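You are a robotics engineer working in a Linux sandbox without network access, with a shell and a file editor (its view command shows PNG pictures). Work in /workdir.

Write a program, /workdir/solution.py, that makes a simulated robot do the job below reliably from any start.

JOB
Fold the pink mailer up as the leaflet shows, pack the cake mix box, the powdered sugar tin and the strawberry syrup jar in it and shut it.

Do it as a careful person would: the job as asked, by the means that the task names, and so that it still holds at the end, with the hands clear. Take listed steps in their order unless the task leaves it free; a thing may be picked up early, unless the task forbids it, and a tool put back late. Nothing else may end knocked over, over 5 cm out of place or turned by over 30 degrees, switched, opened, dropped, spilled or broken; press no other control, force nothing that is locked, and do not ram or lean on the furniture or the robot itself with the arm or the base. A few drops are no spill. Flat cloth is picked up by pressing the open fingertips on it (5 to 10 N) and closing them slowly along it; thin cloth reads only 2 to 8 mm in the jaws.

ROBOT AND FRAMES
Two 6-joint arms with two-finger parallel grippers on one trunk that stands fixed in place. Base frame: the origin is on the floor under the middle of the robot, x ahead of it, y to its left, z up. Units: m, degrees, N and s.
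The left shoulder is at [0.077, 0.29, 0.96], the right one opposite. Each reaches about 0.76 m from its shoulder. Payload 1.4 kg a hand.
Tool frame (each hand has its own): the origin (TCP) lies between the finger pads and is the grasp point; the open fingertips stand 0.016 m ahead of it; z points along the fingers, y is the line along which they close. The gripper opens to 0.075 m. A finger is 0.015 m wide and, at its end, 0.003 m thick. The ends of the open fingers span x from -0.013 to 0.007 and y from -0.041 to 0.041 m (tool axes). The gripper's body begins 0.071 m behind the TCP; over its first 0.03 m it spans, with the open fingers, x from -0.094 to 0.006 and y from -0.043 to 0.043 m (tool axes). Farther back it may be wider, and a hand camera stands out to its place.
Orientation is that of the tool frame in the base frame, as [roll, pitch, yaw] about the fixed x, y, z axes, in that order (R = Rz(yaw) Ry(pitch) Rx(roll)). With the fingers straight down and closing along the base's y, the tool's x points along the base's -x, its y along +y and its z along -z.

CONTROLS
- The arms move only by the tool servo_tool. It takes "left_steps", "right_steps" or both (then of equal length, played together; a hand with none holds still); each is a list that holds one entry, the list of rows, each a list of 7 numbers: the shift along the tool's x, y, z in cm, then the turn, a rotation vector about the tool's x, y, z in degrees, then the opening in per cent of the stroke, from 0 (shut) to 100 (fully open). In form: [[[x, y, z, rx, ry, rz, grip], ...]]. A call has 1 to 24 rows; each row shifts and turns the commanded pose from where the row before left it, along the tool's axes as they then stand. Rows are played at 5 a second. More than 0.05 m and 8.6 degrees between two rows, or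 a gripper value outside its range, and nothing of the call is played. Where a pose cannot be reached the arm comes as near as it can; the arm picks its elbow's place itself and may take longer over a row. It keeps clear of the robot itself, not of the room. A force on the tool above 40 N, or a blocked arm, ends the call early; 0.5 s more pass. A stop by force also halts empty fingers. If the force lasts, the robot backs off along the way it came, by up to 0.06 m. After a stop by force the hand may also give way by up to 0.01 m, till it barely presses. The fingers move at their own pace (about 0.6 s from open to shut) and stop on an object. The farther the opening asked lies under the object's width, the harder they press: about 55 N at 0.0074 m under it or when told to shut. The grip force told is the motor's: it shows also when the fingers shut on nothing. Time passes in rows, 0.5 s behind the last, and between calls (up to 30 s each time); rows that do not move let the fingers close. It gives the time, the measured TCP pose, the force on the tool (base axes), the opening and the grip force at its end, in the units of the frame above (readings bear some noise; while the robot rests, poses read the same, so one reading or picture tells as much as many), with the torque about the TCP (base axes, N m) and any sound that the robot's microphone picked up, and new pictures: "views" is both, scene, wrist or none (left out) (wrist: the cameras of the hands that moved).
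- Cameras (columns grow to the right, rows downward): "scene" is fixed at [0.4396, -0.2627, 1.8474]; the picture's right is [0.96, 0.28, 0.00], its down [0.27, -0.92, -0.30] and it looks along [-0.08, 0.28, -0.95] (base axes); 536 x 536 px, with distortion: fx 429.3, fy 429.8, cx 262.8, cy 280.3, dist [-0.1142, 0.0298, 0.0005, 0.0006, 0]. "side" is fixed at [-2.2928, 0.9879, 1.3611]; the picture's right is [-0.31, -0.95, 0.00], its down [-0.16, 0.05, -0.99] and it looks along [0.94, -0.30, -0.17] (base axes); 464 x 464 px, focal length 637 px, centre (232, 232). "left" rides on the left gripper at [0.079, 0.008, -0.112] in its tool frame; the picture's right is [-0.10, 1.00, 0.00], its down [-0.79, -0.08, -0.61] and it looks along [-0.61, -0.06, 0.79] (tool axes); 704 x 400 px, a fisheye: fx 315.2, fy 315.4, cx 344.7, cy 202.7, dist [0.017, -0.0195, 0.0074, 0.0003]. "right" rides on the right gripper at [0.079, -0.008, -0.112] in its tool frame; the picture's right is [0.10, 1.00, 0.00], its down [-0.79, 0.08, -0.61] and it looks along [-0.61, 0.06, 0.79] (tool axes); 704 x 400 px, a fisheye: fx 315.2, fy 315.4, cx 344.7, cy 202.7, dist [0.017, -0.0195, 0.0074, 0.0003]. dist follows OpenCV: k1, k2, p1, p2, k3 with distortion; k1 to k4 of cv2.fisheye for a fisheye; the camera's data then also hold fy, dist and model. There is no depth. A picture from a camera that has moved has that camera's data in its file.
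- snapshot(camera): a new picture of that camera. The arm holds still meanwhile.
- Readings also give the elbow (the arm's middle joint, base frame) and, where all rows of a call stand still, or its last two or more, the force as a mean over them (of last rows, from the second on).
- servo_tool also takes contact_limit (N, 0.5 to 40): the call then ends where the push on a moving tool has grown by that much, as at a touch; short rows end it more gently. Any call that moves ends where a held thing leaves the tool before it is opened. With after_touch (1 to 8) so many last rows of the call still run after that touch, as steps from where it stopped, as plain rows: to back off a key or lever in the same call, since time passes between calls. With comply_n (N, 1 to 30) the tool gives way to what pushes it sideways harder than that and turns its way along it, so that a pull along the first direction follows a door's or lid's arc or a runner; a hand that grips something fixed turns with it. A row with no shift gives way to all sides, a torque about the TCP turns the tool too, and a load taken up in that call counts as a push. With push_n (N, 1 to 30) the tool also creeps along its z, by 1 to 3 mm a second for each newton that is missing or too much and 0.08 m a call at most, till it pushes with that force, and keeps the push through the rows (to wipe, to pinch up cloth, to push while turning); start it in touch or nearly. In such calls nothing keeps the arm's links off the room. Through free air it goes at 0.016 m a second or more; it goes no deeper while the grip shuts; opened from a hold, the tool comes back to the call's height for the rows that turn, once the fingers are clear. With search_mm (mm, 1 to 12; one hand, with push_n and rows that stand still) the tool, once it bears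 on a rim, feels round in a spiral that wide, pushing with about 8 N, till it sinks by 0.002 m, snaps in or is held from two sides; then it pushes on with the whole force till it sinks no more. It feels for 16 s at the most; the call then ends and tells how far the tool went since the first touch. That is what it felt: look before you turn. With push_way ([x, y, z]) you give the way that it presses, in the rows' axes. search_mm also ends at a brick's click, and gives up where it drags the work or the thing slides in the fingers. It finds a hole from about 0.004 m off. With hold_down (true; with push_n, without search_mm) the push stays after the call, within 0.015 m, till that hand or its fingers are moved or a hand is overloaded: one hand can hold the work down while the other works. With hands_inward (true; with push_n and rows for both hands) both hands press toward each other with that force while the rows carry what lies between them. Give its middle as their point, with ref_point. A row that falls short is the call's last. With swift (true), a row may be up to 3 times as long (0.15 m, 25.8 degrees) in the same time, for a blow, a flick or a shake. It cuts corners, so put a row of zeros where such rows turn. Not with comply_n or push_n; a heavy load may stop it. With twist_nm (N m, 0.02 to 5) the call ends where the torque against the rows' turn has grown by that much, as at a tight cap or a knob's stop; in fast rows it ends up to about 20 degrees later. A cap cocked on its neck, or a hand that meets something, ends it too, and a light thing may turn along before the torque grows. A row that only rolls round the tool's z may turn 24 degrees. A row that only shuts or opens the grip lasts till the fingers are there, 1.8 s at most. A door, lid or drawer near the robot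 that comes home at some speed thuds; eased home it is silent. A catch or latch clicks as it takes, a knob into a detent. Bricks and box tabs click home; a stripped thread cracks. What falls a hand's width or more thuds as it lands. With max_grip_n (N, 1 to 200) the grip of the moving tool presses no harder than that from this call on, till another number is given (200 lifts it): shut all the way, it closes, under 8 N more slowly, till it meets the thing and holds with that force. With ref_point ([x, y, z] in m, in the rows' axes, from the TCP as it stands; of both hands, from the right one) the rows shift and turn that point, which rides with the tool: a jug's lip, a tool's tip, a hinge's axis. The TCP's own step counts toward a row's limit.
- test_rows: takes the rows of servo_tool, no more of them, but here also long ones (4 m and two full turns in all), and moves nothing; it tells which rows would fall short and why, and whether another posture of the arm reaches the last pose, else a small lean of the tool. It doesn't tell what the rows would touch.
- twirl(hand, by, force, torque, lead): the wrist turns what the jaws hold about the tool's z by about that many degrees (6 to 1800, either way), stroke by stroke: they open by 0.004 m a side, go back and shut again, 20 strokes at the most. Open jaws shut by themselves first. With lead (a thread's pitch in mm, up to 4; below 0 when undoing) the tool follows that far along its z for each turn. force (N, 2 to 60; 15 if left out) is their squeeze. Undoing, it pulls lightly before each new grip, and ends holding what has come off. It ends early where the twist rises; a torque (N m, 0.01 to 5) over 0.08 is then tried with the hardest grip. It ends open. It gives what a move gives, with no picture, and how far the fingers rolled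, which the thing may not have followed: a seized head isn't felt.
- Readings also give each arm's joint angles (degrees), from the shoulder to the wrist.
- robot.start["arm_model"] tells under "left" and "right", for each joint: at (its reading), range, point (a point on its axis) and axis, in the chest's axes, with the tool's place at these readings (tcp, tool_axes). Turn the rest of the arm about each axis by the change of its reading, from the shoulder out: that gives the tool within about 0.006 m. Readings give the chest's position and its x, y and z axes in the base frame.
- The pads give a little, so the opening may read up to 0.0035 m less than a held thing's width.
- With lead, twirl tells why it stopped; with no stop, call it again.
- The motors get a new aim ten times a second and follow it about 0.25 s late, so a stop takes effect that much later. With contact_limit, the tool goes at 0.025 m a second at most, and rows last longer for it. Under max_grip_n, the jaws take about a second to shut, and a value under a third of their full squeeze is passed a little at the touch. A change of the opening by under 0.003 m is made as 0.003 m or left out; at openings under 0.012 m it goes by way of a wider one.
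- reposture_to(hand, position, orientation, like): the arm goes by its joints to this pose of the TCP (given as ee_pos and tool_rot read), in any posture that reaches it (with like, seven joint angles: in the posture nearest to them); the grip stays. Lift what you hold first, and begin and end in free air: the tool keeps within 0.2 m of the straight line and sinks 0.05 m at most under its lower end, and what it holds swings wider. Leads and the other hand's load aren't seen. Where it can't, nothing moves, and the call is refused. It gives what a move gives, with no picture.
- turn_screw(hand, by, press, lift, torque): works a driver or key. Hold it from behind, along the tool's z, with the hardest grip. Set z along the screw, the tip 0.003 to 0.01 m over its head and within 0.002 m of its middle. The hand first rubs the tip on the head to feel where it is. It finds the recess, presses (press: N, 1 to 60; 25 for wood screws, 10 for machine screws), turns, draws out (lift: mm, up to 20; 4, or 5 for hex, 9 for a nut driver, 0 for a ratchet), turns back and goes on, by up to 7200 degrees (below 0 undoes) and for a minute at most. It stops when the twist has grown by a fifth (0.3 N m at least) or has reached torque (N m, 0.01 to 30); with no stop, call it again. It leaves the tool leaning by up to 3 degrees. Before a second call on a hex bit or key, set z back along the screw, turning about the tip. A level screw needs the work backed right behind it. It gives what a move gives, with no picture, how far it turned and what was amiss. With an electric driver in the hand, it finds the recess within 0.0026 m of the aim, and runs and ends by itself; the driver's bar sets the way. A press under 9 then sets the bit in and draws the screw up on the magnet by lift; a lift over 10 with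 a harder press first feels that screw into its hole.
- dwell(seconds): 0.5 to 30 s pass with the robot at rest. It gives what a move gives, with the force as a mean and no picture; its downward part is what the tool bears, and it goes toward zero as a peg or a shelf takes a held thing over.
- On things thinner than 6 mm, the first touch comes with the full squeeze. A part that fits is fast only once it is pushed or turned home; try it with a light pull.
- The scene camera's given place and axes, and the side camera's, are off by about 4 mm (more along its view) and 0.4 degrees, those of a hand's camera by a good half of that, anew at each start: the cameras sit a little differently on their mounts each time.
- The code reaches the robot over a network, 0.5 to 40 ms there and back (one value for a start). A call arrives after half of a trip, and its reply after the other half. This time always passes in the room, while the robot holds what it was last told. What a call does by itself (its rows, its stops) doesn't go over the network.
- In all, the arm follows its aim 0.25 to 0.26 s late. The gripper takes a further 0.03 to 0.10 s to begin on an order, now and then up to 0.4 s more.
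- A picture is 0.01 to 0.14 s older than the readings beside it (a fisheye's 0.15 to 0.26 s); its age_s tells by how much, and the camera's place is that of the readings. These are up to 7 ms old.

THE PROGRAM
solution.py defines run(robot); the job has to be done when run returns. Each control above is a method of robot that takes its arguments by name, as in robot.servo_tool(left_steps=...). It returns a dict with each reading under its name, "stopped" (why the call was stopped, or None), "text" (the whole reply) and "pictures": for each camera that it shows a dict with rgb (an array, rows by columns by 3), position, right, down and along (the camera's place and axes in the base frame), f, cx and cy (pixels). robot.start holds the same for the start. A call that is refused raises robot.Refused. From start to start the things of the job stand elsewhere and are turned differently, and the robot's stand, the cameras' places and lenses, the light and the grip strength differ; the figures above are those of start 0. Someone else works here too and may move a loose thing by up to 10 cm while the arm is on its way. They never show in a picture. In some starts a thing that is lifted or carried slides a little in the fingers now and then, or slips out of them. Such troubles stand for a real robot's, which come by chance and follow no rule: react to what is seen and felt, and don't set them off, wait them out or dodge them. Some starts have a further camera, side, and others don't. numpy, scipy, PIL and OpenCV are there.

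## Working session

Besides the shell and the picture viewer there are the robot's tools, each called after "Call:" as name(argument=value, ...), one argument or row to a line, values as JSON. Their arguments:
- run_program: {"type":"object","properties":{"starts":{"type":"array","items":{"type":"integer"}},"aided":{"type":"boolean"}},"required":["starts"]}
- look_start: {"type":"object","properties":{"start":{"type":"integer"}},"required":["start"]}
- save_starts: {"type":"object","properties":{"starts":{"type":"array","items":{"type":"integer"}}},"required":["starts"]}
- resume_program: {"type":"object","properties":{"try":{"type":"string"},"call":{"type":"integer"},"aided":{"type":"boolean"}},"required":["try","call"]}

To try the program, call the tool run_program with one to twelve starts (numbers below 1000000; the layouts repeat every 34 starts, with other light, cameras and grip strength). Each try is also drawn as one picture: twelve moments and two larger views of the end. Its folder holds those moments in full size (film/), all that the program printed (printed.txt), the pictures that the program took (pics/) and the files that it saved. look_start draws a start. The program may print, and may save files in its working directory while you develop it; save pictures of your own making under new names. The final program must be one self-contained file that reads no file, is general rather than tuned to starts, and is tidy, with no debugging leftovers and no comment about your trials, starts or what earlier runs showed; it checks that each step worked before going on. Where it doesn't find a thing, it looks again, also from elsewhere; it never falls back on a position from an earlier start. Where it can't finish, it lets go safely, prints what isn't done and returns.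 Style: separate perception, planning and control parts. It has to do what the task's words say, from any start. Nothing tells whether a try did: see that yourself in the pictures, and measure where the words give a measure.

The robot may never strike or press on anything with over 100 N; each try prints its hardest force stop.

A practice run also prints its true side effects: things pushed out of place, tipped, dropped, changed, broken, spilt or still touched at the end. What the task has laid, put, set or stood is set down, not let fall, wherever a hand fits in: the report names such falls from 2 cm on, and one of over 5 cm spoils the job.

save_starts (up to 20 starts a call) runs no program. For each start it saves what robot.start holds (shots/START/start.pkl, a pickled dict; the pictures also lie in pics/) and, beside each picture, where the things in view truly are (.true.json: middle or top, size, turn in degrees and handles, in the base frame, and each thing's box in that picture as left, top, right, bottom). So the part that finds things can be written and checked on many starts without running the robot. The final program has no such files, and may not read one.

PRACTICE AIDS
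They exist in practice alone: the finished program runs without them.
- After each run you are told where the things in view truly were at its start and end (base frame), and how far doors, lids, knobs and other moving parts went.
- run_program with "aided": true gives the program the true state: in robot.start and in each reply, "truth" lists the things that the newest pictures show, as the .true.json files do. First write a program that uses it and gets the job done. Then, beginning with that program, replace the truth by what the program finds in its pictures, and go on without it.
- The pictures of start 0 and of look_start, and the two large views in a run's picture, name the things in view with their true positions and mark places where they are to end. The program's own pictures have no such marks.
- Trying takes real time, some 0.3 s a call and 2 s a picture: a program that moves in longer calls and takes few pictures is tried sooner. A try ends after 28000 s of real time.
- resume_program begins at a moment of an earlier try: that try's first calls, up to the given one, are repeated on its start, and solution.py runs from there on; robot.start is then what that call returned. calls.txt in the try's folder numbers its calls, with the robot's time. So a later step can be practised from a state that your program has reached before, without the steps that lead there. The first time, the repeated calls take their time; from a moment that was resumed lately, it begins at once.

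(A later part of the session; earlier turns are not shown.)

```bash
cd /workdir; cat src/j_moves.py
```

```text
# ---------------------------------------------------------------------------------------------
# Control: the moves
# ---------------------------------------------------------------------------------------------

class Hands:
    """Makes the planned moves, each after a look from right above its place."""

    def __init__(self, rig):
        self.rig, self.arms, self.move = rig, rig.arms, rig.move
        self.planner = Planner(rig.arms)
        self.eyes = Eyes(rig, self.planner)

    @property
    def mailer(self):
        return self.planner.mailer

    def go(self, goals, **options):
        """Takes the hands to their goals through free air. If a route is barred or there is none,
        another one is sought, for which an idle hand may be parked."""
        idle = {hand: PARKED[hand] for hand in HANDS if hand != self.planner.keeper and not self.arms[hand].holding}
        for attempt in range(5):
            route = self.planner.route({**idle, **goals} if attempt % 2 else goals, attempt)
            try:
                if route:
                    self.move(route, step=40, hold=2, **options)
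                    break
            except Barred:
                pass
        else:
            raise Barred('no free route for the arms')
        for hand in route:
            self.rig.realign(hand)

    def reach(self, paths):
        """Goes to the first waypoints, with an idle hand out of the way of them all."""
        goals = {hand: ways[0] for hand, ways in paths.items()}
        for hand, ways in paths.items():
            other = self.arms[OTHER[hand]]
            if other.hand not in (*paths, self.planner.keeper) and arms_gap(self.planner.rate(hand, ways)[1], [Stance(other, other.goal)]) < 3:
                goals[other.hand] = PARKED[other.hand]
        self.go(goals)

    def watch(self, target, **wish):
        """Pictures of the place at `target`, taken with the hands that are free."""
        paths = viewing_plan(self.planner, target, **wish).ways(self.mailer)
        return self.look(paths) if paths else []

    def glance(self, target, swing, pitch, far):
        """A picture of the place at `target`, taken with the hand that is best placed."""
        paths = self.planner.best([o for hand in HANDS for o in viewing_options(hand, target, swing, pitch, 0, far)]).ways(self.mailer)
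        return self.look(paths) if paths else []

    def look(self, paths):
        """Pictures from the paths' first waypoints, or from as near to them as the hands get."""
        try:
            self.reach(paths)
        except Barred:
            self.move({hand: [self.arms[hand].goal] for hand in paths}, hold=2)
        return [self.eyes.view(hand) for hand in paths]

    def survey(self, *loose):
        """Looks at the mailer, from other sides if need be. The `loose` creases may stand at any angle."""
        for swing, pitch, far in ((0, 8, 340), (25, 20, 400), (-25, 0, 400), (0, 15, 470)):
            views = self.watch(apply(self.mailer.pose, (0, 15, 25)), swing=swing, pitch=pitch, far=far)
            if views and self.eyes.follow(views, loose):
                return views
        raise Trouble('the mailer is not to be seen')

    def approach(self, planning, *args):
        """Plans a move, goes to where it begins and looks from there. Gives each hand's waypoints as they then are due."""
        for attempt in range(4):
            plan = planning(self.planner, *args)
            if not plan.options:
                raise Trouble('the hands do not reach there')
            planned = plan.ways(self.mailer)
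            self.note('%s%s %.2f' % (planning.__name__[:-5], ''.join(h[0].upper() for h in planned), plan.value), *[w[1] for w in planned.values()])  # dev
            self.reach(planned)
            seen = self.eyes.follow([self.eyes.view(hand) for hand in planned])
            due = plan.ways(self.mailer)
            if not seen and attempt == 0:
                self.survey()
            elif all(max(np.divide(apart(a.pose, b.pose), (15, 8))) < 1 for hand in due for a, b in zip(planned[hand], due[hand])):
                return due
        raise Trouble('the mailer does not stay in its place')

    def let_go(self, hand):
        """Takes the force off, opens the jaws a little and draws them back till they are clear."""
        arm = self.arms[hand]
        if self.planner.keeper == hand:
            self.planner.keeper = None
        self.rig.relax(hand)
        self.rig.grip(hand, min(OPEN, max(arm.width + 12, 28)))
        here = arm.goal
        ends = [here.moved(here.pose, z=-back).moved(np.eye(4), z=up) for back, up in ((40, 0), (60, 0), (80, 0), (25, 45), (60, 30), (0, 70))]
        end = max(ends, key=lambda w: self.planner.rate(hand, [replace(w, room=20)])[0])
        self.move({hand: [here.moved(here.pose, z=-20), end]}, step=20)

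    def withdraw(self, hands=None):
        """Frees the hands that are near things; without `hands`, all but one that keeps hold of the mailer."""
        for hand in hands or [h for h in HANDS if h != self.planner.keeper]:
            arm = self.arms[hand]
            if arm.holding or Stance(arm, Way(arm.pose(), arm.width)).clearance(self.mailer, self.planner.blocks, (), 20) < 1:
                try:
                    self.let_go(hand)
                except Stopped:
                    pass
        self.eyes.pushed(8, 3, 2)

    def slide(self, paths, press, pull):
        """Presses shut fingertips on a flat thing and takes it along. The arms are soft, so they have to
        `pull` as hard as friction asks; a single hand pulls on, a little harder each time, till it is there."""
        level = np.eye(4)
        self.move({hand: [ways[1].moved(level, z=8)] for hand, ways in paths.items()})
        self.rig.settle(list(paths), 4, 2)
        self.move({hand: [ways[1].moved(level), ways[1].pressing(level, (0, 0, -press))] for hand, ways in paths.items()}, step=10)
        pulled = {}
        for hand, ways in paths.items():
            along = apply(ways[-2].pose, tip()) - apply(ways[1].pose, tip())
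            pulled[hand] = [w.pressing(level, pull * along / max(np.linalg.norm(along), 15) - (0, 0, press)) for w in ways[2:-1]]
        self.move(pulled, step=10, hold=1)
        for hand in paths if len(paths) == 1 else ():
            self.catch_up(hand, 0.7 * press)
        self.note('slid', level, *paths, truth=1)  # dev
        ends = {hand: ways[-2].moved(level, *-self.arms[hand].miss()[:2]) for hand, ways in paths.items()}
        self.move({hand: [w.pressing(level, (0, 0, -press)), w, w.moved(level, z=45)] for hand, w in ends.items()}, step=15)

    def catch_up(self, hand, most):
        """Adds to a hand's sideways force, up to `most` N, till it has reached its goal."""
        arm = self.arms[hand]
        for _ in range(8):
            lag = arm.miss() * (1, 1, 0)
            force = arm.goal.force + lag / max(np.linalg.norm(lag) / 2.5, 13)
            if np.linalg.norm(lag) < 9 or np.linalg.norm(force[:2]) > most or abs(arm.miss()[2]) > 15:
                return
            self.move({hand: [replace(arm.goal, force=force)]}, hold=1)

    def drag(self, target):
        """Slides the mailer with both hands. It slips a little under them, so they aim beyond the target."""
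        self.slide(self.approach(drag_plan, blend(self.mailer.pose, target, 1.12)), DRAG_PRESS, 0.5 * DRAG_PRESS)
        self.eyes.pushed(10, 4, 0.5, target)

    def hover(self, plan, block):
        """Goes to where a one-handed move on a thing begins, and looks whether it still stands there,
        which shut jaws may hide. Gives the hand and its waypoints."""
        if not plan.options:
            raise Trouble(f'the hands do not reach the {block.name}')
        (hand, planned), = plan.ways(self.mailer).items()
        self.note('%s %s %.2f' % (plan.options[0].make.__name__[:-5] + hand[0].upper(), block.name, plan.value), planned[1], planned[-1])  # dev
        self.reach({hand: planned})
        if self.eyes.find(block, [self.eyes.view(hand)], 20, 8, 7 * (block.name != 'board')) <= SURE and planned[0].width:
            raise Trouble(f'the {block.name} is no longer in its place')
        return hand, plan.ways(self.mailer)[hand]

    def shove(self, by):
        """Shifts the board, with all that stands on it."""
        hand, ways = self.hover(shove_plan(self.planner, by), self.planner.block('board'))
        self.slide({hand: ways}, BOARD_PRESS, 0.17 * BOARD_PRESS)
        for block in riders(self.planner):
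            block.pose = shift(*by) @ block.pose

    def nudge(self, good, plan):
        """Turns the cake box with a push."""
        hand, (over, start, end) = self.hover(plan, good)
        self.move({hand: [start.moved(good.pose, z=20)]}, hold=1)
        self.rig.settle([hand], 3)
        self.move({hand: [start, end]}, step=8, hold=1)
        self.move({hand: [blend_ways(end, start, 0.3).moved(good.pose), over]}, step=20)

    def carry(self, target):
        """Slides the mailer by a wall."""
        hand = self.planner.keeper
        if not hand:
            (hand, ways), = self.approach(carry_plan, target).items()
            self.move({hand: [ways[1]]}, hold=1)
            self.rig.settle([hand], 2)
            if self.rig.grip(hand, 0) < 1.2:
                raise Trouble('the jaws missed the wall')
        arm, M = self.arms[hand], self.mailer.pose
        grasp = inverse(M) @ arm.pose()
        self.move({hand: [Way(blend(M, target, t) @ shift(z=2) @ grasp) for t in np.linspace(0, 1, 5)] + [Way(target @ grasp)]}, step=12, hold=1)
        self.eyes.pushed(5, 3, 0.5, arm.pose() @ inverse(grasp))
        if not self.planner.keeper:
            self.let_go(hand)

    def pinch_lift(self, name):
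        """Takes a flat panel from crease to edge and tips it up, so that its edge stays off the table.
        The hand bears toward the crease, so that the outer tip slides and the inner one does not."""
        (hand, ways), = self.approach(pinch_lift_plan, name).items()
        press, bias, squeeze = {'back ear': (16, 4, 10), 'inner': (20, 5, 12), 'front': (24, 6, 13)}[kind(name)]
        arm, down, E, top = self.arms[hand], ways[1], self.mailer.crease(name), ways[-1].angles[name]
        inner, length = np.sign(down.at[1]), PANELS[name].length
        for again in (True, False):
            self.move({hand: [down.moved(E, z=9)]})
            self.rig.settle([hand])
            self.move({hand: [down, down.pressing(E, (0, 0, -0.6 * press), tip(8 * inner)),
                              down.pressing(E, (0, bias, -press), tip(inner * down.width / 3))]}, step=6)
            held = self.rig.grip(hand, 0, squeeze)
            self.note('shut', E, hand)  # dev
            if not again or not length - 22 < held < length - 9:
                break
            self.rig.grip(hand, held + 4)
            self.move({hand: [arm.goal.moved(E, z=9)]})
            down = down.moved(E, y=length - 4 - held)
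        pivot = E @ shift(*apply(inverse(E) @ arm.pose(), tip(inner * held / 2))[:2], CARD)

        def rolled(angle, force):
            pose = pivot @ frame(rx(-angle)) @ inverse(pivot) @ down.pose
            return Way(pose).pressing(E, (0, bias * (force / press) ** 3, -force), tip(inner * (held / 2 + 8)))

        reached = 0
        for angles in ((5, 16), (27,), ((top + 27) / 2, top)):
            if arm.width > length - 14:
                self.move({hand: [rolled(a, np.interp(a, [20, 60], [press, 0.6 * press])) for a in angles]}, step=14, hold=2 * (top in angles))
                reached = angles[-1]
        self.note('top %d' % reached, E, hand)  # dev
        self.move({hand: [rolled(0.45 * reached, 0.5 * press), rolled(0.4 * reached, 0)]}, step=20)
        width = min(OPEN, max(held + 8, 20))
        self.rig.grip(hand, width)
        self.move({hand: [replace(rolled(0.3 * reached, 0), width=width).moved(E, z=60)]}, step=20)
        self.eyes.expect({name: max(0.45 * (reached - 12), 0)}, 8)

    def scoop(self, name, crush=0):
        """Folds a lifted panel well past upright while the other hand holds the blank down."""
        (hand, ways), (other, holding) = self.approach(scoop_plan, name).items()
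        E, hold, press, last = self.mailer.crease(name), holding[2], -holding[1].force[2], ways[-1].angles[name]
        self.move({hand: [ways[1].moved(E, z=8)], other: [hold.moved(E, z=9)]})
        self.rig.settle([hand], 2)
        self.rig.settle([other], 4, 2)
        self.note('above', E, hand, other)  # dev
        self.move({hand: [ways[1]], other: [hold, holding[1]]}, step=8)
        self.move({hand: [ways[1].moved(E, y=7), ways[2]]}, step=8)
        self.move({hand: ways[3:], other: [replace(hold, force=np.r_[-0.6 * w.force[:2], -press]) for w in ways[3:]]}, step=12, hold=4)
        self.note('fold', E, hand, other, truth=1)  # dev
        back = [replace(w.moved(E), width=48) for w in ways[:1:-1] if w.angles[name] > 86]
        back = {hand: back + [back[-1].moved(E, y=-6, z=55)]}
        if np.linalg.norm(self.arms[hand].miss()) > 28:
            raise Trouble('a hand is caught on something')
        if crush:
            self.move({hand: [ways[-1].pressing(E, (0, 1.5, -9))]})
            self.move({other: [hold, holding[0]]}, step=20)
            self.overfold(hand, crush)
            self.move(back, step=20)
        else:
            self.move({**back, other: [hold.pressing(E, (0, 0, -8))]}, step=25)
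            self.move({other: [hold, holding[0]]}, step=20)
        self.eyes.expect({name: 87 if crush else 0.59 * (last - 12)}, 6)

    def overfold(self, hand, force):
        """The other hand joins the one that has folded the front wall, and each presses it down with this force."""
        E, pressed, other = self.mailer.crease('front'), self.arms[hand].goal, OTHER[hand]
        self.eyes.expect({'front': 138}, 6)
        plan = overfold_plan(self.planner.supposing(keeper=hand), -np.sign(apply(inverse(E), pressed.pose[:3, 3])[0]))
        if not plan.options:
            raise Trouble('the second hand does not reach the front wall')
        over, touch, down = plan.ways(self.mailer)[other]
        self.go({other: over})
        self.move({other: [touch.moved(E, z=8)]})
        self.rig.settle([other], 2)
        for part in (0.5, 1):
            push = part * force * np.array([0, 0.2, -1])
            self.move({other: [blend_ways(touch, down, part * force / 28).pressing(E, push)],
                       hand: [pressed.moved(E, y=0.2 * part * force, z=-0.4 * part * force).pressing(E, push)]}, step=8, hold=int(4 * part))
        self.note('crush %d' % force, E, hand, other, truth=1)  # dev
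        self.move({other: [touch, over.moved(E, y=-6, z=15)], hand: [pressed]}, step=20)
        self.go({other: PARKED[other]})
        self.eyes.expect({('front ear', side): -20 for side in SIDES}, 10)

    def front_ear(self, side):
        """Sweeps a front ear round while the other hand holds the front wall."""
        (hand, ways), (other, holding) = self.approach(front_ear_plan, side).items()
        M, name = self.mailer.pose, ('front ear', side)
        self.move({hand: [ways[1]], other: [holding[1]]})
        self.rig.settle([other], 2)
        if self.rig.grip(other, 0, 30) < 1.2:
            raise Trouble('the jaws missed the front wall')
        self.move({other: [replace(holding[1], width=0).pressing(M, (0, 0, -6))]})
        self.move({hand: ways[2:-1]}, step=15, hold=4)
        self.note('sweep', M, hand, other, truth=1)  # dev
        self.move({hand: [w.moved(M) for w in ways[-3:-7:-1]] + [ways[-6].moved(M, z=55)]}, step=25)
        self.move({other: [replace(holding[1], width=0)]})
        self.rig.grip(other, 50)
        self.move({other: [holding[0]]}, step=20)
        self.eyes.expect({name: 0.59 * (ways[-2].angles[name] - 12)}, 6)

    def crank(self):
        """Raises the back wall by its ear, and keeps hold of it."""
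        (hand, ways), = self.approach(crank_plan, crank_advance(self.planner)).items()
        M, arm = self.mailer.pose, self.arms[hand]
        self.move({hand: [ways[1]]})
        self.rig.settle([hand], 2)
        if self.rig.grip(hand, 0, hold=1) < 1.2:
            raise Trouble('the jaws missed the back ear')
        self.note('gripped', M, hand)  # dev
        rise, press = ([replace(w, width=0) for w in part] for part in (ways[2:-5], ways[-5:]))
        self.move({hand: rise}, step=14)
        self.note('cranked', M, hand, truth=1)  # dev
        self.eyes.pushed(15, 5, 3, rise[-1].carry @ M)
        self.eyes.expect({'back': 25}, 12)
        drift = shift(*(apply(arm.pose(), tip()) - apply(arm.goal.pose, tip()))[:2])
        press = [replace(w, pose=drift @ w.pose) for w in press]
        self.move({hand: [press[0].pressing(M, (0, -1, -6))]})
        self.rig.grip(hand, 0, 9, hold=2)
        for w in press[1:]:
            self.move({hand: [w]}, step=5, hold=2)
        self.move({hand: [press[-1]]}, hold=3)
        self.note('stop', M, hand, truth=1)  # dev
        self.rig.grip(hand, 0, hold=2)
        self.planner.keeper = hand
        self.eyes.pushed(10, 4, 1, drift @ press[-1].carry @ M)
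        self.eyes.expect(press[-1].angles, 5)

    def tilt_back(self, angle):
        """Turns the hand that holds a back ear till the back wall stands at this angle."""
        hand, M = self.planner.keeper, self.mailer.pose
        pose = M @ about(rx(angle - self.mailer.angle('back')), (0, 66.5, CARD / 2)) @ inverse(M) @ self.arms[hand].pose()
        self.move({hand: [Way(pose).pressing(M, (0, 0, -8), apply(inverse(pose) @ M, (apply(inverse(M), pose[:3, 3])[0], 25, 0)))]}, step=6)
        self.eyes.pushed(3, 1)
        self.eyes.expect({'back': angle}, 4)

    def back_ear(self, side, last):
        """Bends a back ear that stands out too far inward again."""
        (hand, ways), = self.approach(back_ear_plan, side, last).items()
        M = self.mailer.pose
        self.move({hand: ways[1:]}, step=12, hold=2)
        self.note('bent', M, hand, truth=1)  # dev
        self.move({hand: [w.moved(M) for w in ways[:2:-1]] + [ways[3].moved(M, y=-30, z=50)]}, step=20)
        self.eyes.expect({('back ear', side): 86}, 6)

    def roll(self, side):
        """Rolls a side over its ears while the other hand holds the mailer down."""
        (hand, ways), = self.approach(roll_plan, side).items()
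        M, holder = self.mailer.pose, self.planner.keeper
        self.move({hand: [ways[1]]})
        self.rig.settle([hand], 2)
        hold = self.arms[holder].goal
        hold = replace(hold, at=apply(inverse(hold.pose) @ M, (-side * 85, 20, 0)))

        def holding(w):
            return {holder: [replace(hold, force=np.r_[-0.5 * w.force[:2], -14])]}

        self.move({hand: ways[2:5], **holding(ways[4])}, step=8, max_grip_n=200)
        self.eyes.expect({('outer', side): 60, ('inner', side): 60}, 25)
        self.rig.steer(hand, ways[5:-2], holding, step=8)
        lowered = ways[-3].moved(M, z=ways[-2].pose[2, 3] - ways[-3].pose[2, 3])
        self.move({hand: [lowered, ways[-2]], holder: [hold.pressing(M, (0, 0, -8))]}, step=4, hold=3)
        self.note('closed', M, hand, holder, truth=1)  # dev
        self.seat(hand, side)

    def reseat(self, side):
        """Goes astride a side that is rolled but not locked, and seats it."""
        (hand, ways), = self.approach(seat_plan, side).items()
        self.move({hand: [ways[1]]}, step=10, hold=1, contact_limit=12)
        self.seat(hand, side)

    def seat(self, hand, side):
        """Feels where a rolled side stands, pushes its tabs out over their slots, and presses on its rim till both click."""
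        arm, clicks = self.arms[hand], self.rig.clicks
        if abs(arm.miss()[2]) > 12 or not 6 < self.rig.grip(hand, 0, 35) < 16:
            raise Trouble('the side is not between the jaws')
        off = apply(inverse(self.mailer.pose) @ arm.pose(), tip())[0] - side * 104.5
        self.eyes.pushed(5, 2, 1, self.mailer.pose @ shift(off))
        self.eyes.expect({('outer', side): 90, ('rim', side): 70, ('inner', side): 108}, 4)
        self.rig.grip(hand, 15)
        for cant, force in ((9, 27), (11.5, 29), (13.5, 30), (7, 32), (15.5, 31), (4, 33)):
            rest, *ways = [astride(self.mailer, side, height, 15, n, part * cant)
                           for height, n, part in ((17, 0, 0), (15, 5, 0.7), (14, 10, 1), (14, 20, 1), (15, force, 0.8))]
            self.move({hand: [rest]}, step=5)
            try:
                self.move({hand: ways}, step=5, hold=1)
            except Barred:
                pass
            self.note('pressed', self.mailer.pose, hand, truth=2)  # dev
            self.move({hand: [ways[0], rest]})
            if self.rig.clicks - clicks >= 2:
                break
        self.move({hand: [astride(self.mailer, side, 25, 30)]})

    def take_over(self, side):
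        """A hand takes hold of a rolled side, and the other one lets go."""
        hand, holder = HANDS[side > 0], self.planner.keeper
        if apart(self.arms[hand].pose(), astride(self.mailer, side, 25, 13).pose)[0] > 15:
            self.move({hand: self.approach(seat_plan, side)[hand][1:]}, step=10)
        self.move({hand: [astride(self.mailer, side, 25, 13)]})
        if self.rig.grip(hand, 0) < 5:
            raise Trouble('the jaws missed the side')
        if holder:
            self.let_go(holder)
        self.planner.keeper = hand

    def transfer(self, good, plan):
        """Carries a good as planned."""
        hand, (over, take, *planned) = self.hover(plan, good)
        arm, level = self.arms[hand], np.eye(4)
        self.move({hand: [blend_ways(over, take, 0.5), take.moved(level, z=12)]}, hold=1)
        self.rig.settle([hand], 3)
        self.move({hand: [take]}, step=6, hold=1)
        self.rig.settle([hand], 2)
        held = self.rig.grip(hand, 0, 14)
        self.note('taken', good.pose, hand)  # dev
        if abs(held - good.size[0]) > 8:
            raise Trouble(f'the jaws missed the {good.name}')
        slip, grasp = inverse(take.pose) @ arm.pose(), inverse(take.pose) @ good.pose

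        def due():
            return [replace(w, pose=w.pose @ slip, width=held) for w in plan.ways(self.mailer)[hand][2:]]

        self.planner.blocks.remove(good)
        try:
            arm.weight = WEIGHT[good.name]
            self.move({hand: [replace(take.moved(level, z=45), width=held)]}, carrying=True)
            arm.load = apply(inverse(take.pose), good.corners())
            self.go({hand: due()[0]}, carrying=True)
            self.eyes.follow([self.eyes.view(hand)])
            above, lower, put = due()
            self.move({hand: [lower]}, hold=1, carrying=True)
            self.rig.settle([hand], 2)
            self.move({hand: [put.moved(level, z=5)]}, step=8, hold=1, carrying=True)
            self.rig.settle([hand], 2)
            self.move({hand: [put.moved(level, z=-1)]}, step=3, hold=1, carrying=True)
            self.note('put', self.mailer.pose, hand)  # dev
        finally:
            good.pose = self.resting(arm.pose() @ inverse(slip) @ grasp)
            self.planner.blocks.append(good)
        self.rig.grip(hand, planned[-1].width)
        self.move({hand: [replace(w, width=arm.goal.width) for w in (lower, above)]})

    def resting(self, pose):
        """The pose of a good once it stands on what is under it."""
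        board, place = self.planner.block('board'), pose[:3, 3]
        height = (board.size[2] if outside(apply(inverse(board.pose), place), board.edges) < 0 else
                  CARD if outside(apply(inverse(self.mailer.pose), place), EDGES[0]) < 0 else 0)
        return poses_of([place_of(pose)], TABLE + height)[0]

    def wing(self, side):
        """Folds a wing flat onto the lid, so that it springs back no farther than upright."""
        (hand, ways), (other, holding) = self.approach(wing_plan, side).items()
        M = self.mailer.pose
        self.move({hand: [ways[1]], other: [holding[1]]}, hold=1)
        self.rig.settle([other], 2)
        self.rig.grip(other, 0, 30)
        hold = self.arms[other].goal
        self.move({hand: ways[2:-1], other: [replace(hold, force=np.r_[-0.5 * w.force[:2], -10]) for w in ways[2:-1]]}, step=12, hold=3)
        self.note('sweep', M, hand, other, truth=1)  # dev
        self.move({hand: [w.moved(M) for w in ways[-3:-6:-1]] + ways[-1:]}, step=20)
        self.move({other: [hold]})
        self.rig.grip(other, holding[0].width)
        self.move({other: [holding[0]]}, step=20)
        self.eyes.expect({('wing', side): 90}, 6)
        self.eyes.expect({'lid': self.mailer.angle('lid')}, 4)

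    def twist(self, plan):
        """Turns the flap level, and hands it over to the hand that will shut the lid. Gives that hand and its waypoints."""
        (other, turning), = self.approach(lambda _: Plan(plan.value, plan.options[:1])).items()
        hand, ways, M = OTHER[other], plan.options[1].ways(self.mailer), self.mailer.pose
        self.move({other: [turning[1]]}, hold=1)
        self.rig.settle([other], 2)
        if self.rig.grip(other, 0) < 1.2:
            raise Trouble('the jaws missed the flap')
        self.move({other: turning[2:-2]}, step=15, hold=2)
        self.note('twist', M, other, truth=1)  # dev
        self.eyes.expect(turning[-3].angles, 5)
        self.go({hand: ways[0]})
        self.move({hand: [ways[1]]}, hold=1, max_grip_n=200)
        self.rig.settle([hand], 2)
        self.move({hand: [ways[2]], other: [turning[-3].moved(M)]}, step=6, hold=1)
        self.rig.grip(other, turning[-2].width)
        self.move({other: turning[-1:]}, step=20)
        self.note('alone', M, hand, other, truth=1)  # dev
        self.go({other: PARKED[other]})
        return hand, ways

    def shut(self):
        """Bends the flap, swings the lid down and tucks the flap in behind the front wall."""
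        plan = lid_plan(self.planner)
        if len(plan.options) == 2:
            hand, ways = self.twist(plan)
        else:
            (hand, ways), = self.approach(lambda _: plan).items()
            self.move({hand: ways[1:3]}, step=8, hold=1, max_grip_n=200)
        M = self.mailer.pose
        for part in [ways[3:5], ways[5:7], ways[7:9]] + [[w] for w in ways[9:-1] + [ways[-2].pressing(M, (0, 0, -15))]]:
            self.move({hand: part}, step=8, hold=1)
            self.note('tuck', M, hand, truth=1)  # dev
            if self.arms[hand].miss()[2] < -18:
                raise Trouble('the lid does not go down')
        self.move({hand: [ways[-2].moved(M), ways[-1]]})
        self.eyes.expect({'lid': 90, 'flap': 90}, 3)
```

```bash
cd /workdir; cat src/e_eyes.py src/c_mailer.py; grep -n "^def " src/f1_steps.py
```

```text
# ---------------------------------------------------------------------------------------------
# Perception: looking
# ---------------------------------------------------------------------------------------------

SURE = 0.42     # the quality from which a thing counts as found


class Eyes:
    """Takes pictures with the hands' cameras, and keeps what the arms and the planner know up to date."""

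    def __init__(self, rig, planner):
        self.rig, self.planner, self.tracker = rig, planner, Tracker()
        self.greys = {hand: [] for hand in HANDS}
        self.publish()

    def view(self, hand, picture=None):
        arms, greys = self.rig.arms, self.greys[hand]
        view = View(picture or self.rig.picture(hand), arms[hand], arms[OTHER[hand]], np.median(greys, axis=0) if len(greys) > 4 else None)
        greys += [view.grey] * (len(greys) <= 4)
        return view

    def publish(self):
        for hand, arm in self.rig.arms.items():
            arm.recalibrate(self.tracker.state[Tracker.ERRORS[hand]])
        self.planner.mailer = self.tracker.mailer()
        for block in self.planner.blocks:
            if block.packed is not None:
                block.pose = self.planner.mailer.pose @ block.packed

    def expect(self, angles, doubt):
        for name, angle in angles.items():
            self.tracker.bent(name, angle, doubt)
        self.publish()

    def pushed(self, shift_by, turn_by, bend_by=0.0, pose=None):
        self.tracker.shaken(shift_by, turn_by, bend_by, pose)
        self.publish()

    def follow(self, views, loose=()):
        """Corrects what is known of the mailer; tells whether the views show it."""
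        self.tracker.shaken(0.3, 0.1, 0.1)
        seen = self.tracker.correct(views, loose)
        self.publish()
        return seen

    def decide(self, views, cases):
        """Follows the mailer on each of several assumptions about its creases, and keeps what the views bear out best."""
        results = []
        for angles in cases:
            tracker = deepcopy(self.tracker)
            for name, angle in angles.items():
                tracker.bent(name, angle, 8)
            tracker.correct(views)
            found, due = tracker.support(views)
            results.append((found - 0.55 * due, tracker))
        self.tracker = max(results, key=lambda r: r[0])[1]
        self.publish()

    def discover(self, views):
        """Seeks the flat blank anywhere in front of the robot."""
        self.tracker = Tracker()
        seen = self.tracker.correct(views, (), 350, 180)
        self.publish()
        return seen

    def find(self, block, views, reach, spin, rise=0):
        """Seeks a thing round where it was; if the views show it, it is noted there. Gives the quality,
        with an allowance for a thing in the box, whose walls shade and hide a part of it."""
        found, quality = max((find_block(block, view, reach, spin, self.tracker.random, rise) for view in views), key=lambda f: f[1], default=(block, 0))
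        quality *= 1.7 if block.name in PLACES and self.planner.mailer.holds(found) else 1
        if quality > SURE:
            block.pose = found.pose
        return quality

    def take_stock(self, views):
        """Seeks the leaflet and the board, and the goods on that."""
        mailer = self.planner.mailer
        leaflet, board = LEAFLET.at(mailer.pose @ shift(y=450)), BOARD.at(BOARD.pose)
        qualities = {leaflet: self.find(leaflet, [view.without(mailer) for view in views], 320, 55), board: self.find(board, views, 400, 90)}
        self.planner.blocks = [block for block, quality in qualities.items() if quality > SURE]
        if qualities[board] > SURE:
            self.find_goods(GOODS, views)

    def find_goods(self, goods, views):
        """Seeks goods on the board; gives those that the views do not show."""
        board, missing = self.planner.block('board'), []
        for good in goods:
            sought = good.at(board.pose @ shift(z=board.size[2]))
            if self.find(sought, views, 135, 180) <= SURE:
                missing.append(good)
            elif good.name in [block.name for block in self.planner.blocks]:
                self.planner.block(good.name).pose = sought.pose
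            else:
                self.planner.blocks.append(sought)
        return missing

    def mark_table(self):
        """Notes the part of the table that things are seen to stand on."""
        feet = [apply(self.planner.mailer.pose, RIM_POINT)] + [block.corners() for block in self.planner.blocks]
        self.planner.table = ConvexHull(np.vstack(feet)[:, :2]).equations
# ---------------------------------------------------------------------------------------------
# Model of the mailer
# Its frame lies on the table under the middle of the base: x to the right, y toward the lid.
# A side is 1 (right) or -1 (left). A crease's angle is 0 when flat and 90 in the finished box.
# ---------------------------------------------------------------------------------------------

CARD = 3
SIDES = (1, -1)


@dataclass
class Panel:
    parent: object
    crease: tuple       # a point on the crease, in the flat blank
    outward: float      # heading from the crease to the free edge
    length: float
    outline: list


def _panels():
    def both(half):
        return half + [(-x, y) for x, y in half[::-1]]

    panels = {
        'base': Panel(None, (0, 0), 0, 0, both([(108.2, -66.5), (108.2, 66.5)])),
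        'front': Panel('base', (0, -66.5), -90, 73, both([(1, -128.5), (7, -131), (11, -139.2), (105, -139.2), (105, -66.5)])),
        'back': Panel('base', (0, 66.5), 90, 73, both([(105, 66.5), (105, 139.4)])),
        'lid': Panel('back', (0, 139.4), 90, 130, both([(97, 139.4), (97, 269.5)])),
        'flap': Panel('lid', (0, 269.5), 90, 66.5, both([(92, 269.5), (92, 320), (88, 330), (78, 336)]))}
    for s in SIDES:
        for name, parent, crease, length, outline in [
                ('front ear', 'front', (105, -100), 62,
                 [(105, -137.5), (141, -135.5), (167, -121), (167, -74), (164, -70), (105, -70)]),
                ('back ear', 'back', (105, 100), 62,
                 [(105, 70), (164, 70), (167, 74), (167, 121), (141, 135.5), (105, 137.5)]),
                ('outer', 'base', (108.2, 0), 73, [(108.2, -66.8), (181.3, -66.8), (181.3, 66.8), (108.2, 66.8)]),
                ('rim', ('outer', s), (181.3, 0), 6.7, [(181.3, -66.8), (188, -63), (188, 63), (181.3, 66.8)]),
                ('inner', ('rim', s), (188, 0), 71,
                 [(188, -63), (259, -60), (259, -46), (262, -44), (262, -24), (259, -22),
                  (259, 22), (262, 24), (262, 44), (259, 46), (259, 60), (188, 63)]),
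                ('wing', 'lid', (97, 218), 64,
                 [(97, 141), (117, 149), (133, 159.5), (146, 174), (161, 197), (161, 240), (97, 262)])]:
            panels[name, s] = Panel(parent, (s * crease[0], crease[1]), 90 - 90 * s, length,
                                    [(s * x, y) for x, y in outline[::s]])
    return panels


PANELS = _panels()
NAMES = list(PANELS)
LID_PANELS = [NAMES.index(name) for name in ('lid', 'flap', ('wing', 1), ('wing', -1))]


def edge_lines(outline, count=12):
    """Lines (a, b, c) round an outline's hull; a x + b y + c is how far a point lies outside of each."""
    lines = ConvexHull(outline).equations
    return np.resize(lines, (count, 3))


def outside(points, edges):
    """How far points lie outside of an outline that is given by its lines."""
    return (points[..., :2] @ edges[:, :2].T + edges[:, 2]).max(-1)


EDGES = np.array([edge_lines(p.outline) for p in PANELS.values()])


@dataclass
class Mailer:
    pose: np.ndarray
    angles: dict = field(default_factory=dict)

    def angle(self, name):
        return self.angles.get(name, 0.0)

    def bent(self, angles):
        return Mailer(self.pose, {**self.angles, **angles})

    def frames(self):
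        """For each panel, the motion from its place in the flat blank to its place in the room."""
        frames = {}
        for name, p in PANELS.items():
            frames[name] = frames.get(p.parent, self.pose)
            if self.angle(name):
                axis = np.array([sin(p.outward), -cos(p.outward), 0])
                frames[name] = frames[name] @ about(turn(axis * self.angle(name)), (*p.crease, CARD / 2))
        return frames

    def holds(self, block):
        """Whether a thing stands on the base."""
        return outside(apply(inverse(self.pose), block.corners()), EDGES[0]).max() < 4

    def crease(self, name):
        """A frame under a crease, fixed to the parent panel: x along it, the flat panel toward -y."""
        p = PANELS[name]
        return self.frames()[p.parent] @ frame(rz(p.outward + 90), (*p.crease, 0))


class Block:
    """An upright box or cylinder; its frame lies in the middle of its foot."""

    def __init__(self, name, pose, size, round_=False):
        self.name, self.pose, self.size, self.round = name, pose, np.array(size, float), round_
        turns = np.arange(0, 360, 30)
        self.outline = self.size[:2] / 2 * (np.c_[cos(turns), sin(turns)] if round_ else [(1, 1), (-1, 1), (-1, -1), (1, -1)])
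        self.edges = edge_lines(self.outline)
        self.packed = None      # its pose in the mailer's frame, once it is in there

    def at(self, pose):
        return Block(self.name, pose, self.size, self.round)

    def corners(self):
        return apply(self.pose, [(x, y, z) for z in (0, self.size[2]) for x, y in self.outline])

    def ring(self, height):
        """Points round the outline at a height, and their outward normals."""
        if self.round:
            turns = np.arange(0, 360, 12)
            normals = np.c_[cos(turns), sin(turns), 0 * turns]
            return normals * (self.size / 2 - LID_STEP * (height > LID_FOOT)) + (0, 0, height), normals
        points = np.vstack([np.linspace(a, b, int(np.sqrt(np.linalg.norm(b - a))) + 2)[1:-1]
                            for a, b in zip(self.outline, np.roll(self.outline, -1, 0))])
        normals = np.trunc(points / self.size[:2] * 2.001)
        return np.c_[points, np.full(len(points), height)], np.c_[normals, np.zeros(len(points))]


BOARD = Block('board', shift(560, -200, TABLE), (260, 160, 12))
GOODS = [Block('cake', np.eye(4), (54, 105, 28)), Block('tin', np.eye(4), (55, 55, 28), True), Block('jar', np.eye(4), (45, 45, 43), True)]
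LEAFLET = Block('leaflet', frame(rz(-70), (750, 350, TABLE)), (424, 170, 265))
SHEET = frame(rx(60), (0, -85, 0))      # the leaflet's face, in its frame
LID_FOOT, LID_STEP = 33, 1.8    # the height at which the jar's lid begins, and by how much its radius is less
15:def kind(name):
19:def viewing_ways(_, target, toward, pitch, roll, far):
25:def viewing_options(hand, target, swing=0, pitch=8, roll=0, far=340):
33:def viewing_plan(planner, target, spread=30, **wish):
40:def pinch_lift_ways(mailer, name, along, camera, lean, top):
51:def pinch_lift_plan(planner, name):
57:def scoop_ways(mailer, name, along, camera, lean, last):
74:def press_way(F, place, camera, lean, touch):
79:def hold_ways(mailer, place, camera, lean, press, states):
85:def hold_options(F, hand, places, make, *args, tilts=(22, 40), step=0.05):
94:def scoop_plan(planner, name):
105:def overfold_ways(mailer, along, camera, lean):
113:def overfold_plan(planner, side):
118:def touching(w, mailer, name, force=0.0):
129:def clamp_ways(mailer, angle, along, camera, lean, states, height, width):
136:def clamp_options(angle, places, states, height=45, width=50):
141:def front_ear_ways(mailer, side, wall, camera, swing, lean, last):
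153:def front_ear_plan(planner, side, wall=86, last=162):
159:def back_ear_ways(mailer, side, lean, tilt, last):
169:def back_ear_plan(planner, side, last):
174:def crank_ways(mailer, side, spot, lean, stroke, back, splay, ahead, stop=92):
200:def crank_side(mailer):
205:def crank_plan(planner, ahead):
212:def roll_ways(mailer, side, along, camera, lean, tilt, radius=26):
266:def astride(mailer, side, height, width, press=0, cant=0):
276:def seat_ways(mailer, side):
281:def seat_plan(planner, side):
285:def roll_plan(planner, side):
299:def grasp_of(good, lean, tilt=0, skew=0):
305:def set_at(grasp, pose, **changes):
309:def take_ways(grasp, source):
314:def pack_ways(mailer, good, lean, spin, skew):
321:def pack_plan(planner, good):
328:def free_spots(planner, good, hand, far):
354:def fetch_ways(_, good, grasp, spin, target=None):
363:def take_plan(planner, good, hand):
371:def take_value(planner, moved, good):
377:def fetch_plan(planner, good):
390:def nudge_ways(_, place, camera, lean, good):
397:def nudge_plan(planner, good):
412:def shove_ways(_, place, camera, lean, board, by):
419:def shove_plan(planner, by):
428:def wing_ways(mailer, side, swing, start, end, last=174, radius=47):
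441:def wing_plan(planner, side):
448:def twist_ways(mailer, along, skew, last):
460:def over_lid(mailer, along, skew, lid, flap, lean, slack):
470:def lid_ways(mailer, first, along, skew, final, tuck=128):
496:def lid_plan(planner):
515:def drag_ways(mailer, place, camera, lean, target):
523:def drag_plan(planner, target):
532:def side_ways(mailer, side):
537:def carry_ways(mailer, target, make, *args):
544:def carry_plan(planner, target):
```

```bash
cd /workdir; sed -n 170,212p src/f1_steps.py; sed -n 426,552p src/f1_steps.py; ls runs/087_start189 runs/087_start189/film; cat runs/087_start189/printed.txt | tail -12
```

```text
    return planner.best([Option(0.004 * lean + 0.01 * (34 - tilt), HANDS[side > 0], back_ear_ways, side, lean, tilt, last)
                         for lean, tilt in product((0, 12, 24), (34, 26))])


def crank_ways(mailer, side, spot, lean, stroke, back, splay, ahead, stop=92):
    """Jaws that take a standing back ear at `spot`. They first turn with it, so that the back wall rises
    by `stroke` while the mailer slides `ahead`, and then press it down to its stop while it pivots between
    them and the hand leans `back`. The ear is splayed, to keep the fingers off the front ear."""
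    name, M, first = ('back ear', side), mailer.pose, mailer.angle('back')
    ear = mailer.bent({name: 90}).frames()[name]
    point = apply(inverse(M) @ ear, (side * spot[0], spot[1], CARD / 2))
    start = way(M, point, -90, (0, lean), CARD, angles={name: 90, 'back': first}, touch=(name,))
    pad = np.array([-4, 0, 8])

    def turned(wall, part, slip=0.0):
        angles, carry = {name: 90 - part * splay, 'back': wall}, shift(*part * ahead * M[:3, 1])
        pose = carry @ mailer.bent(angles).frames()[name] @ inverse(ear) @ start.pose @ about(ry(slip), pad)
        return replace(start, pose=pose, angles=angles, carry=carry)

    rise = []
    for t in np.linspace(0, 1, 5):
        w = turned(first + t * stroke, t)
        rise.append(w.pressing(M, np.array([0, min(ahead / 8, 3), -6]) * (t > 0), apply(inverse(w.pose) @ w.carry @ M, (side * 90, 5, 0))))
    rest = stop - first - stroke
    press = [turned(stop - rest + t * rest, 1, t * rest + t * t * back).pressing(M, (0, -2, -11), pad) for t in np.linspace(0, 1, 5)]
    out = 22 * cos(min(mailer.angle(name), 90))
    opened = replace(start, width=40 + 2 * out).moved(M, x=side * out)
    return [opened.moved(M, y=-25, z=45), opened] + rise + press


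def crank_side(mailer):
    """The side of the ear by which the back wall is raised: that toward which the mailer lies or points."""
    return -1 if mailer.pose[1, 3] + 3 * wrap(heading(mailer.pose) + 90) > 0 else 1


def crank_plan(planner, ahead):
    side = crank_side(planner.mailer)
    return planner.best([Option(0.03 * max(60 - lean - end, 0) + 0.005 * (back + splay - 18), HANDS[side > 0], crank_ways,
                                side, (149, 101), lean, lean + end, back, splay, ahead)
                         for lean, end, back, splay in product(range(-6, 25, 3), (48, 45, 42), (0, 4, 8), (18, 23))])


def roll_ways(mailer, side, along, camera, lean, tilt, radius=26):


def wing_ways(mailer, side, swing, start, end, last=174, radius=47):
    """Shut fingertips sweep a wing forward and round onto the lid. They push low down, so that the lid gives little."""
    name, M, first = ('wing', side), mailer.pose, mailer.angle(('wing', side))
    ways = []
    for a in np.r_[first - 6, np.linspace(first + 15, last, 9)]:
        angles = {name: a, 'lid': mailer.angle('lid') + 7 * cos(a) * (a > first)}
        point = apply(inverse(M) @ mailer.bent(angles).frames()[name], (side * (97 + radius), 200, 0))
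        lean = side * np.interp(a, [0, 70, 170], [start[0], 30, end[0]]), -np.interp(a, [15, 140], [start[1], end[1]])
        w = way(M, point, -90 - side * swing * np.clip(a / 140, 0, 1), lean, angles=angles, touch=(name, 'lid'))
        ways.append(touching(w, mailer, name, CREASE_MOMENT['wing'] / radius * (a > first)))
    return [ways[0].moved(M, x=side * 45, y=12, z=25), ways[0].moved(M, y=12)] + ways + [ways[6].moved(M, x=side * 30, y=-25, z=30)]


def wing_plan(planner, side):
    workers = [Option(0.002 * abs(swing) + 0.005 * start[1], HANDS[side > 0], wing_ways, side, swing, start, end)
               for swing, start, end in product((0, 30, -30), ((25, 0), (35, 0), (35, 10), (42, 20)), ((25, 50), (10, 50)))]
    states = [{('wing', side): a} for a in (0, 90, 160)]
    return planner.best_pair(workers, clamp_options(planner.mailer.angle('front'), [-side * x for x in (30, 55, 75)], states, 52, 24))


def twist_ways(mailer, along, skew, last):
    """Jaws that take the flap by its edge and turn it forward, while the lid stays where it is."""
    def holding(lid, flap, width=CARD):
        angles = {'lid': lid, 'flap': flap}
        F = mailer.bent(angles).frames()['flap'] @ frame(rx(-90), (along, 336, CARD / 2))
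        return way(F, (0, 0, -22), 90 - 90 * np.sign(skew), (skew, 0), width, angles=angles, touch=('flap',), room=8)

    start, free = holding(mailer.angle('lid'), mailer.angle('flap'), 44), holding(5, last, 30)
    turned = [holding(3, a).pressing(mailer.pose, (0, 1, -4)) for a in np.linspace(mailer.angle('flap') + 12, last, 6)]
    return [start.moved(start.pose, z=-40), start] + turned + [free, free.moved(free.pose, z=-55)]


def over_lid(mailer, along, skew, lid, flap, lean, slack):
    """Jaws across the crease between lid and flap: one tip on the flap, the other `slack` off the lid."""
    angles = {'lid': lid, 'flap': flap}
    frames, F = mailer.bent(angles).frames(), mailer.pose @ frame(rx(lean))
    point = apply(frames['flap'], (along, 269.5 + FLAP_GRIP, 0))
    width = apply(inverse(frames['lid']), point)[2] / -(frames['lid'][:3, 2] @ F[:3, 1]) + slack
    camera = 90 - 90 * np.sign(skew)
    return way(F, apply(inverse(F), point), camera, (skew, 0), width, int(cos(camera)), angles=angles, touch=('lid', 'flap'), room=5)


def lid_ways(mailer, first, along, skew, final, tuck=128):
    """The jaws bend the flap under the lid, swing the lid down by it and lead the flap in behind the front
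    wall. Then the lower fingertip comes off, and the upper one takes the lid home."""
    M = mailer.pose
    fold = [over_lid(mailer, along, skew, 3, first, 0, 27).moved(M, z=14)]
    for lid, flap, slack, force in [(5, first + 3, 27, (0.3, -5)), (8, 96, 26, (0.7, -5.5)), (7, 114, 26, (1, -5.5)),
                                    (5, tuck + 4, 22, (1, -4.5)), (6, tuck + 3, 0, (0.5, -3))]:
        fold.append(over_lid(mailer, along, skew, lid, max(flap, first + 3), 0, slack).pressing(M, (0, *force)))
    spot = apply(inverse(mailer.bent(fold[-1].angles).frames()['lid']) @ fold[-1].pose, fold[-1].at * (1, -1, 1))

    def on_lid(lid, flap, gap, press):
        angles = {'lid': lid, 'flap': flap}
        frames = mailer.bent(angles).frames()
        upper = apply(inverse(M) @ frames['lid'], spot)
        lower = apply(inverse(M) @ frames['flap'], (along, 269.5 + np.interp(gap, [0, 25], [FLAP_GRIP, 12]), -gap))
        _, y, z = upper - lower
        F = M @ frame(rx(np.degrees(np.arctan2(z, y))), upper)
        w = way(F, (0, 0, 0), 90 - 90 * np.sign(skew), (np.interp(lid, [10, 60], [skew, final]), 0), np.hypot(y, z), -np.sign(skew),
                angles=angles, touch=('lid', 'flap'), room=4)
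        return w.pressing(M, (0, 0, -press), w.at * (1, gap > 0, 1))

    swing = [on_lid(*state) for state in [(18, tuck + 2, 0, 2.2), (33, tuck + 1, 0, 2.4), (47, tuck, 0, 2.6), (59, tuck - 3, 0, 3), (68, 115, 0, 3)]]
    home = [on_lid(*state) for state in [(70, 105, 4, 3), (73, 101, 14, 3), (81, 96, 24, 3.5), (90, 90, 25, 4)]]
    return [fold[0].moved(fold[0].pose, z=-35)] + fold + swing + home + [home[-1].moved(M, z=70)]


def lid_plan(planner):
    """One hand turns the flap level, unless it rests so, and the other one takes it over from there."""
    mailer, plans = planner.mailer, [Plan(planner.floor)]
    level = mailer.angle('flap') > 62
    for (hand, side), last in product(zip(HANDS, (-1, 1)), [min(mailer.angle('flap'), 120)] if level else (80, 70)):
        shut = planner.best([Option(0.004 * (skew + final) + 0.002 * along, hand, lid_ways, last, side * along, side * skew, side * final)
                             for along, skew, final in product((15, 30), (26, 33, 40), (8, 16, 26))])
        if level:
            plans.append(shut)
        elif shut.options:
            beside = planner.rate(hand, shut.ways(mailer)[hand][:3])[1]
            twists = [Option(0.003 * skew + 0.002 * abs(along - 50), OTHER[hand], twist_ways, -side * along, -side * skew, last)
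                      for along, skew in product((50, 65, 35), (32, 42, 50))]
            twist = planner.best([o for o in twists if arms_gap(planner.rate(o.hand, o.ways(mailer)[-3:])[1], beside) > 0.5])
            if twist.options:
                plans.append(Plan(min(shut.value, twist.value) - 0.02 * (80 - last), twist.options + shut.options))
    return max(plans, key=lambda p: p.value)


def drag_ways(mailer, place, camera, lean, target):
    """Shut fingertips press on the base and go along with it to the target pose."""
    over, down = hold_ways(mailer, place, camera, lean, DRAG_PRESS, [])
    motions = [blend(mailer.pose, target, t) @ inverse(mailer.pose) for t in np.linspace(0, 1, 4)]
    ways = [replace(down, pose=m @ down.pose, carry=m) for m in motions]
    return [over] + ways + [ways[-1].moved(target, z=45)]


def drag_plan(planner, target):
    places = [(140, 0), (130, -30), (140, 35), (90, -40), (75, 30), (80, 110), (70, 200)]
    left, right = (hold_options(planner.mailer.pose, hand, [(side * x, y) for x, y in places], drag_ways, target) for hand, side in zip(HANDS, (-1, 1)))
    first = []
    for _ in range(4):
        first += planner.best([o for o in right if o not in first]).options
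    return planner.best_pair(first, left)


def side_ways(mailer, side):
    down = astride(mailer, side, 30, 30)
    return [down.moved(down.pose, z=-75), down]


def carry_ways(mailer, target, make, *args):
    """Jaws that take a wall in the way that `make` gives, and go along with it to the target pose."""
    over, down = make(mailer, *args)
    motions = [blend(mailer.pose, target, t) @ inverse(mailer.pose) for t in np.linspace(0, 1, 4)]
    return [over, down] + [replace(down, pose=m @ down.pose, carry=m) for m in motions] + [replace(over, pose=motions[-1] @ over.pose, carry=motions[-1])]


def carry_plan(planner, target):
    """Slides the mailer by a rolled side that no wing stands over, or else by the front wall if that stands."""
    mailer = planner.mailer
    rolled = [side for side in SIDES if mailer.angle(('outer', side)) > 70]
    grasps = [Option(0, HANDS[side > 0], side_ways, side) for side in rolled if mailer.angle(('wing', side)) < 15]
    if len(rolled) != 1 and mailer.angle('front') > 60:
        size = (52, 24) if rolled else (45, 40)
        grasps += [Option(o.cost + 0.1 * len(rolled), o.hand, o.make, *o.args) for o in clamp_options(mailer.angle('front'), (0, 35, -35, 65, -65), [], *size)]
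    return planner.best([Option(o.cost, o.hand, carry_ways, target, o.make, *o.args) for o in grasps])
runs/087_start189:
calls.txt
film
film.png
pics
printed.txt
solution.py

runs/087_start189/film:
00_0s.png
01_46s.png
02_84s.png
03_125s.png
04_178s.png
05_248s.png
06_390s.png
07_539s.png
08_705s.png
09_824s.png
10_966s.png
11_1091s.png
396 s: done with folding a front ear in, carry, front_ear
423 s: done with folding a front ear in, front_ear
455 s: done with raising the back wall, crank
510 s: done with rolling a side in, roll
597 s: done with rolling a side in, take_over, carry, back_ear, roll
687 s: done with packing the goods, transfer, transfer
768 s: done with packing the goods, transfer, transfer
845 s: done with packing the goods, transfer, transfer
898 s: done with folding a wing, wing
935 s: done with folding a wing, wing
1080 s: done with shutting the lid, shut, carry, shut
1080 s: done with putting the board back
```

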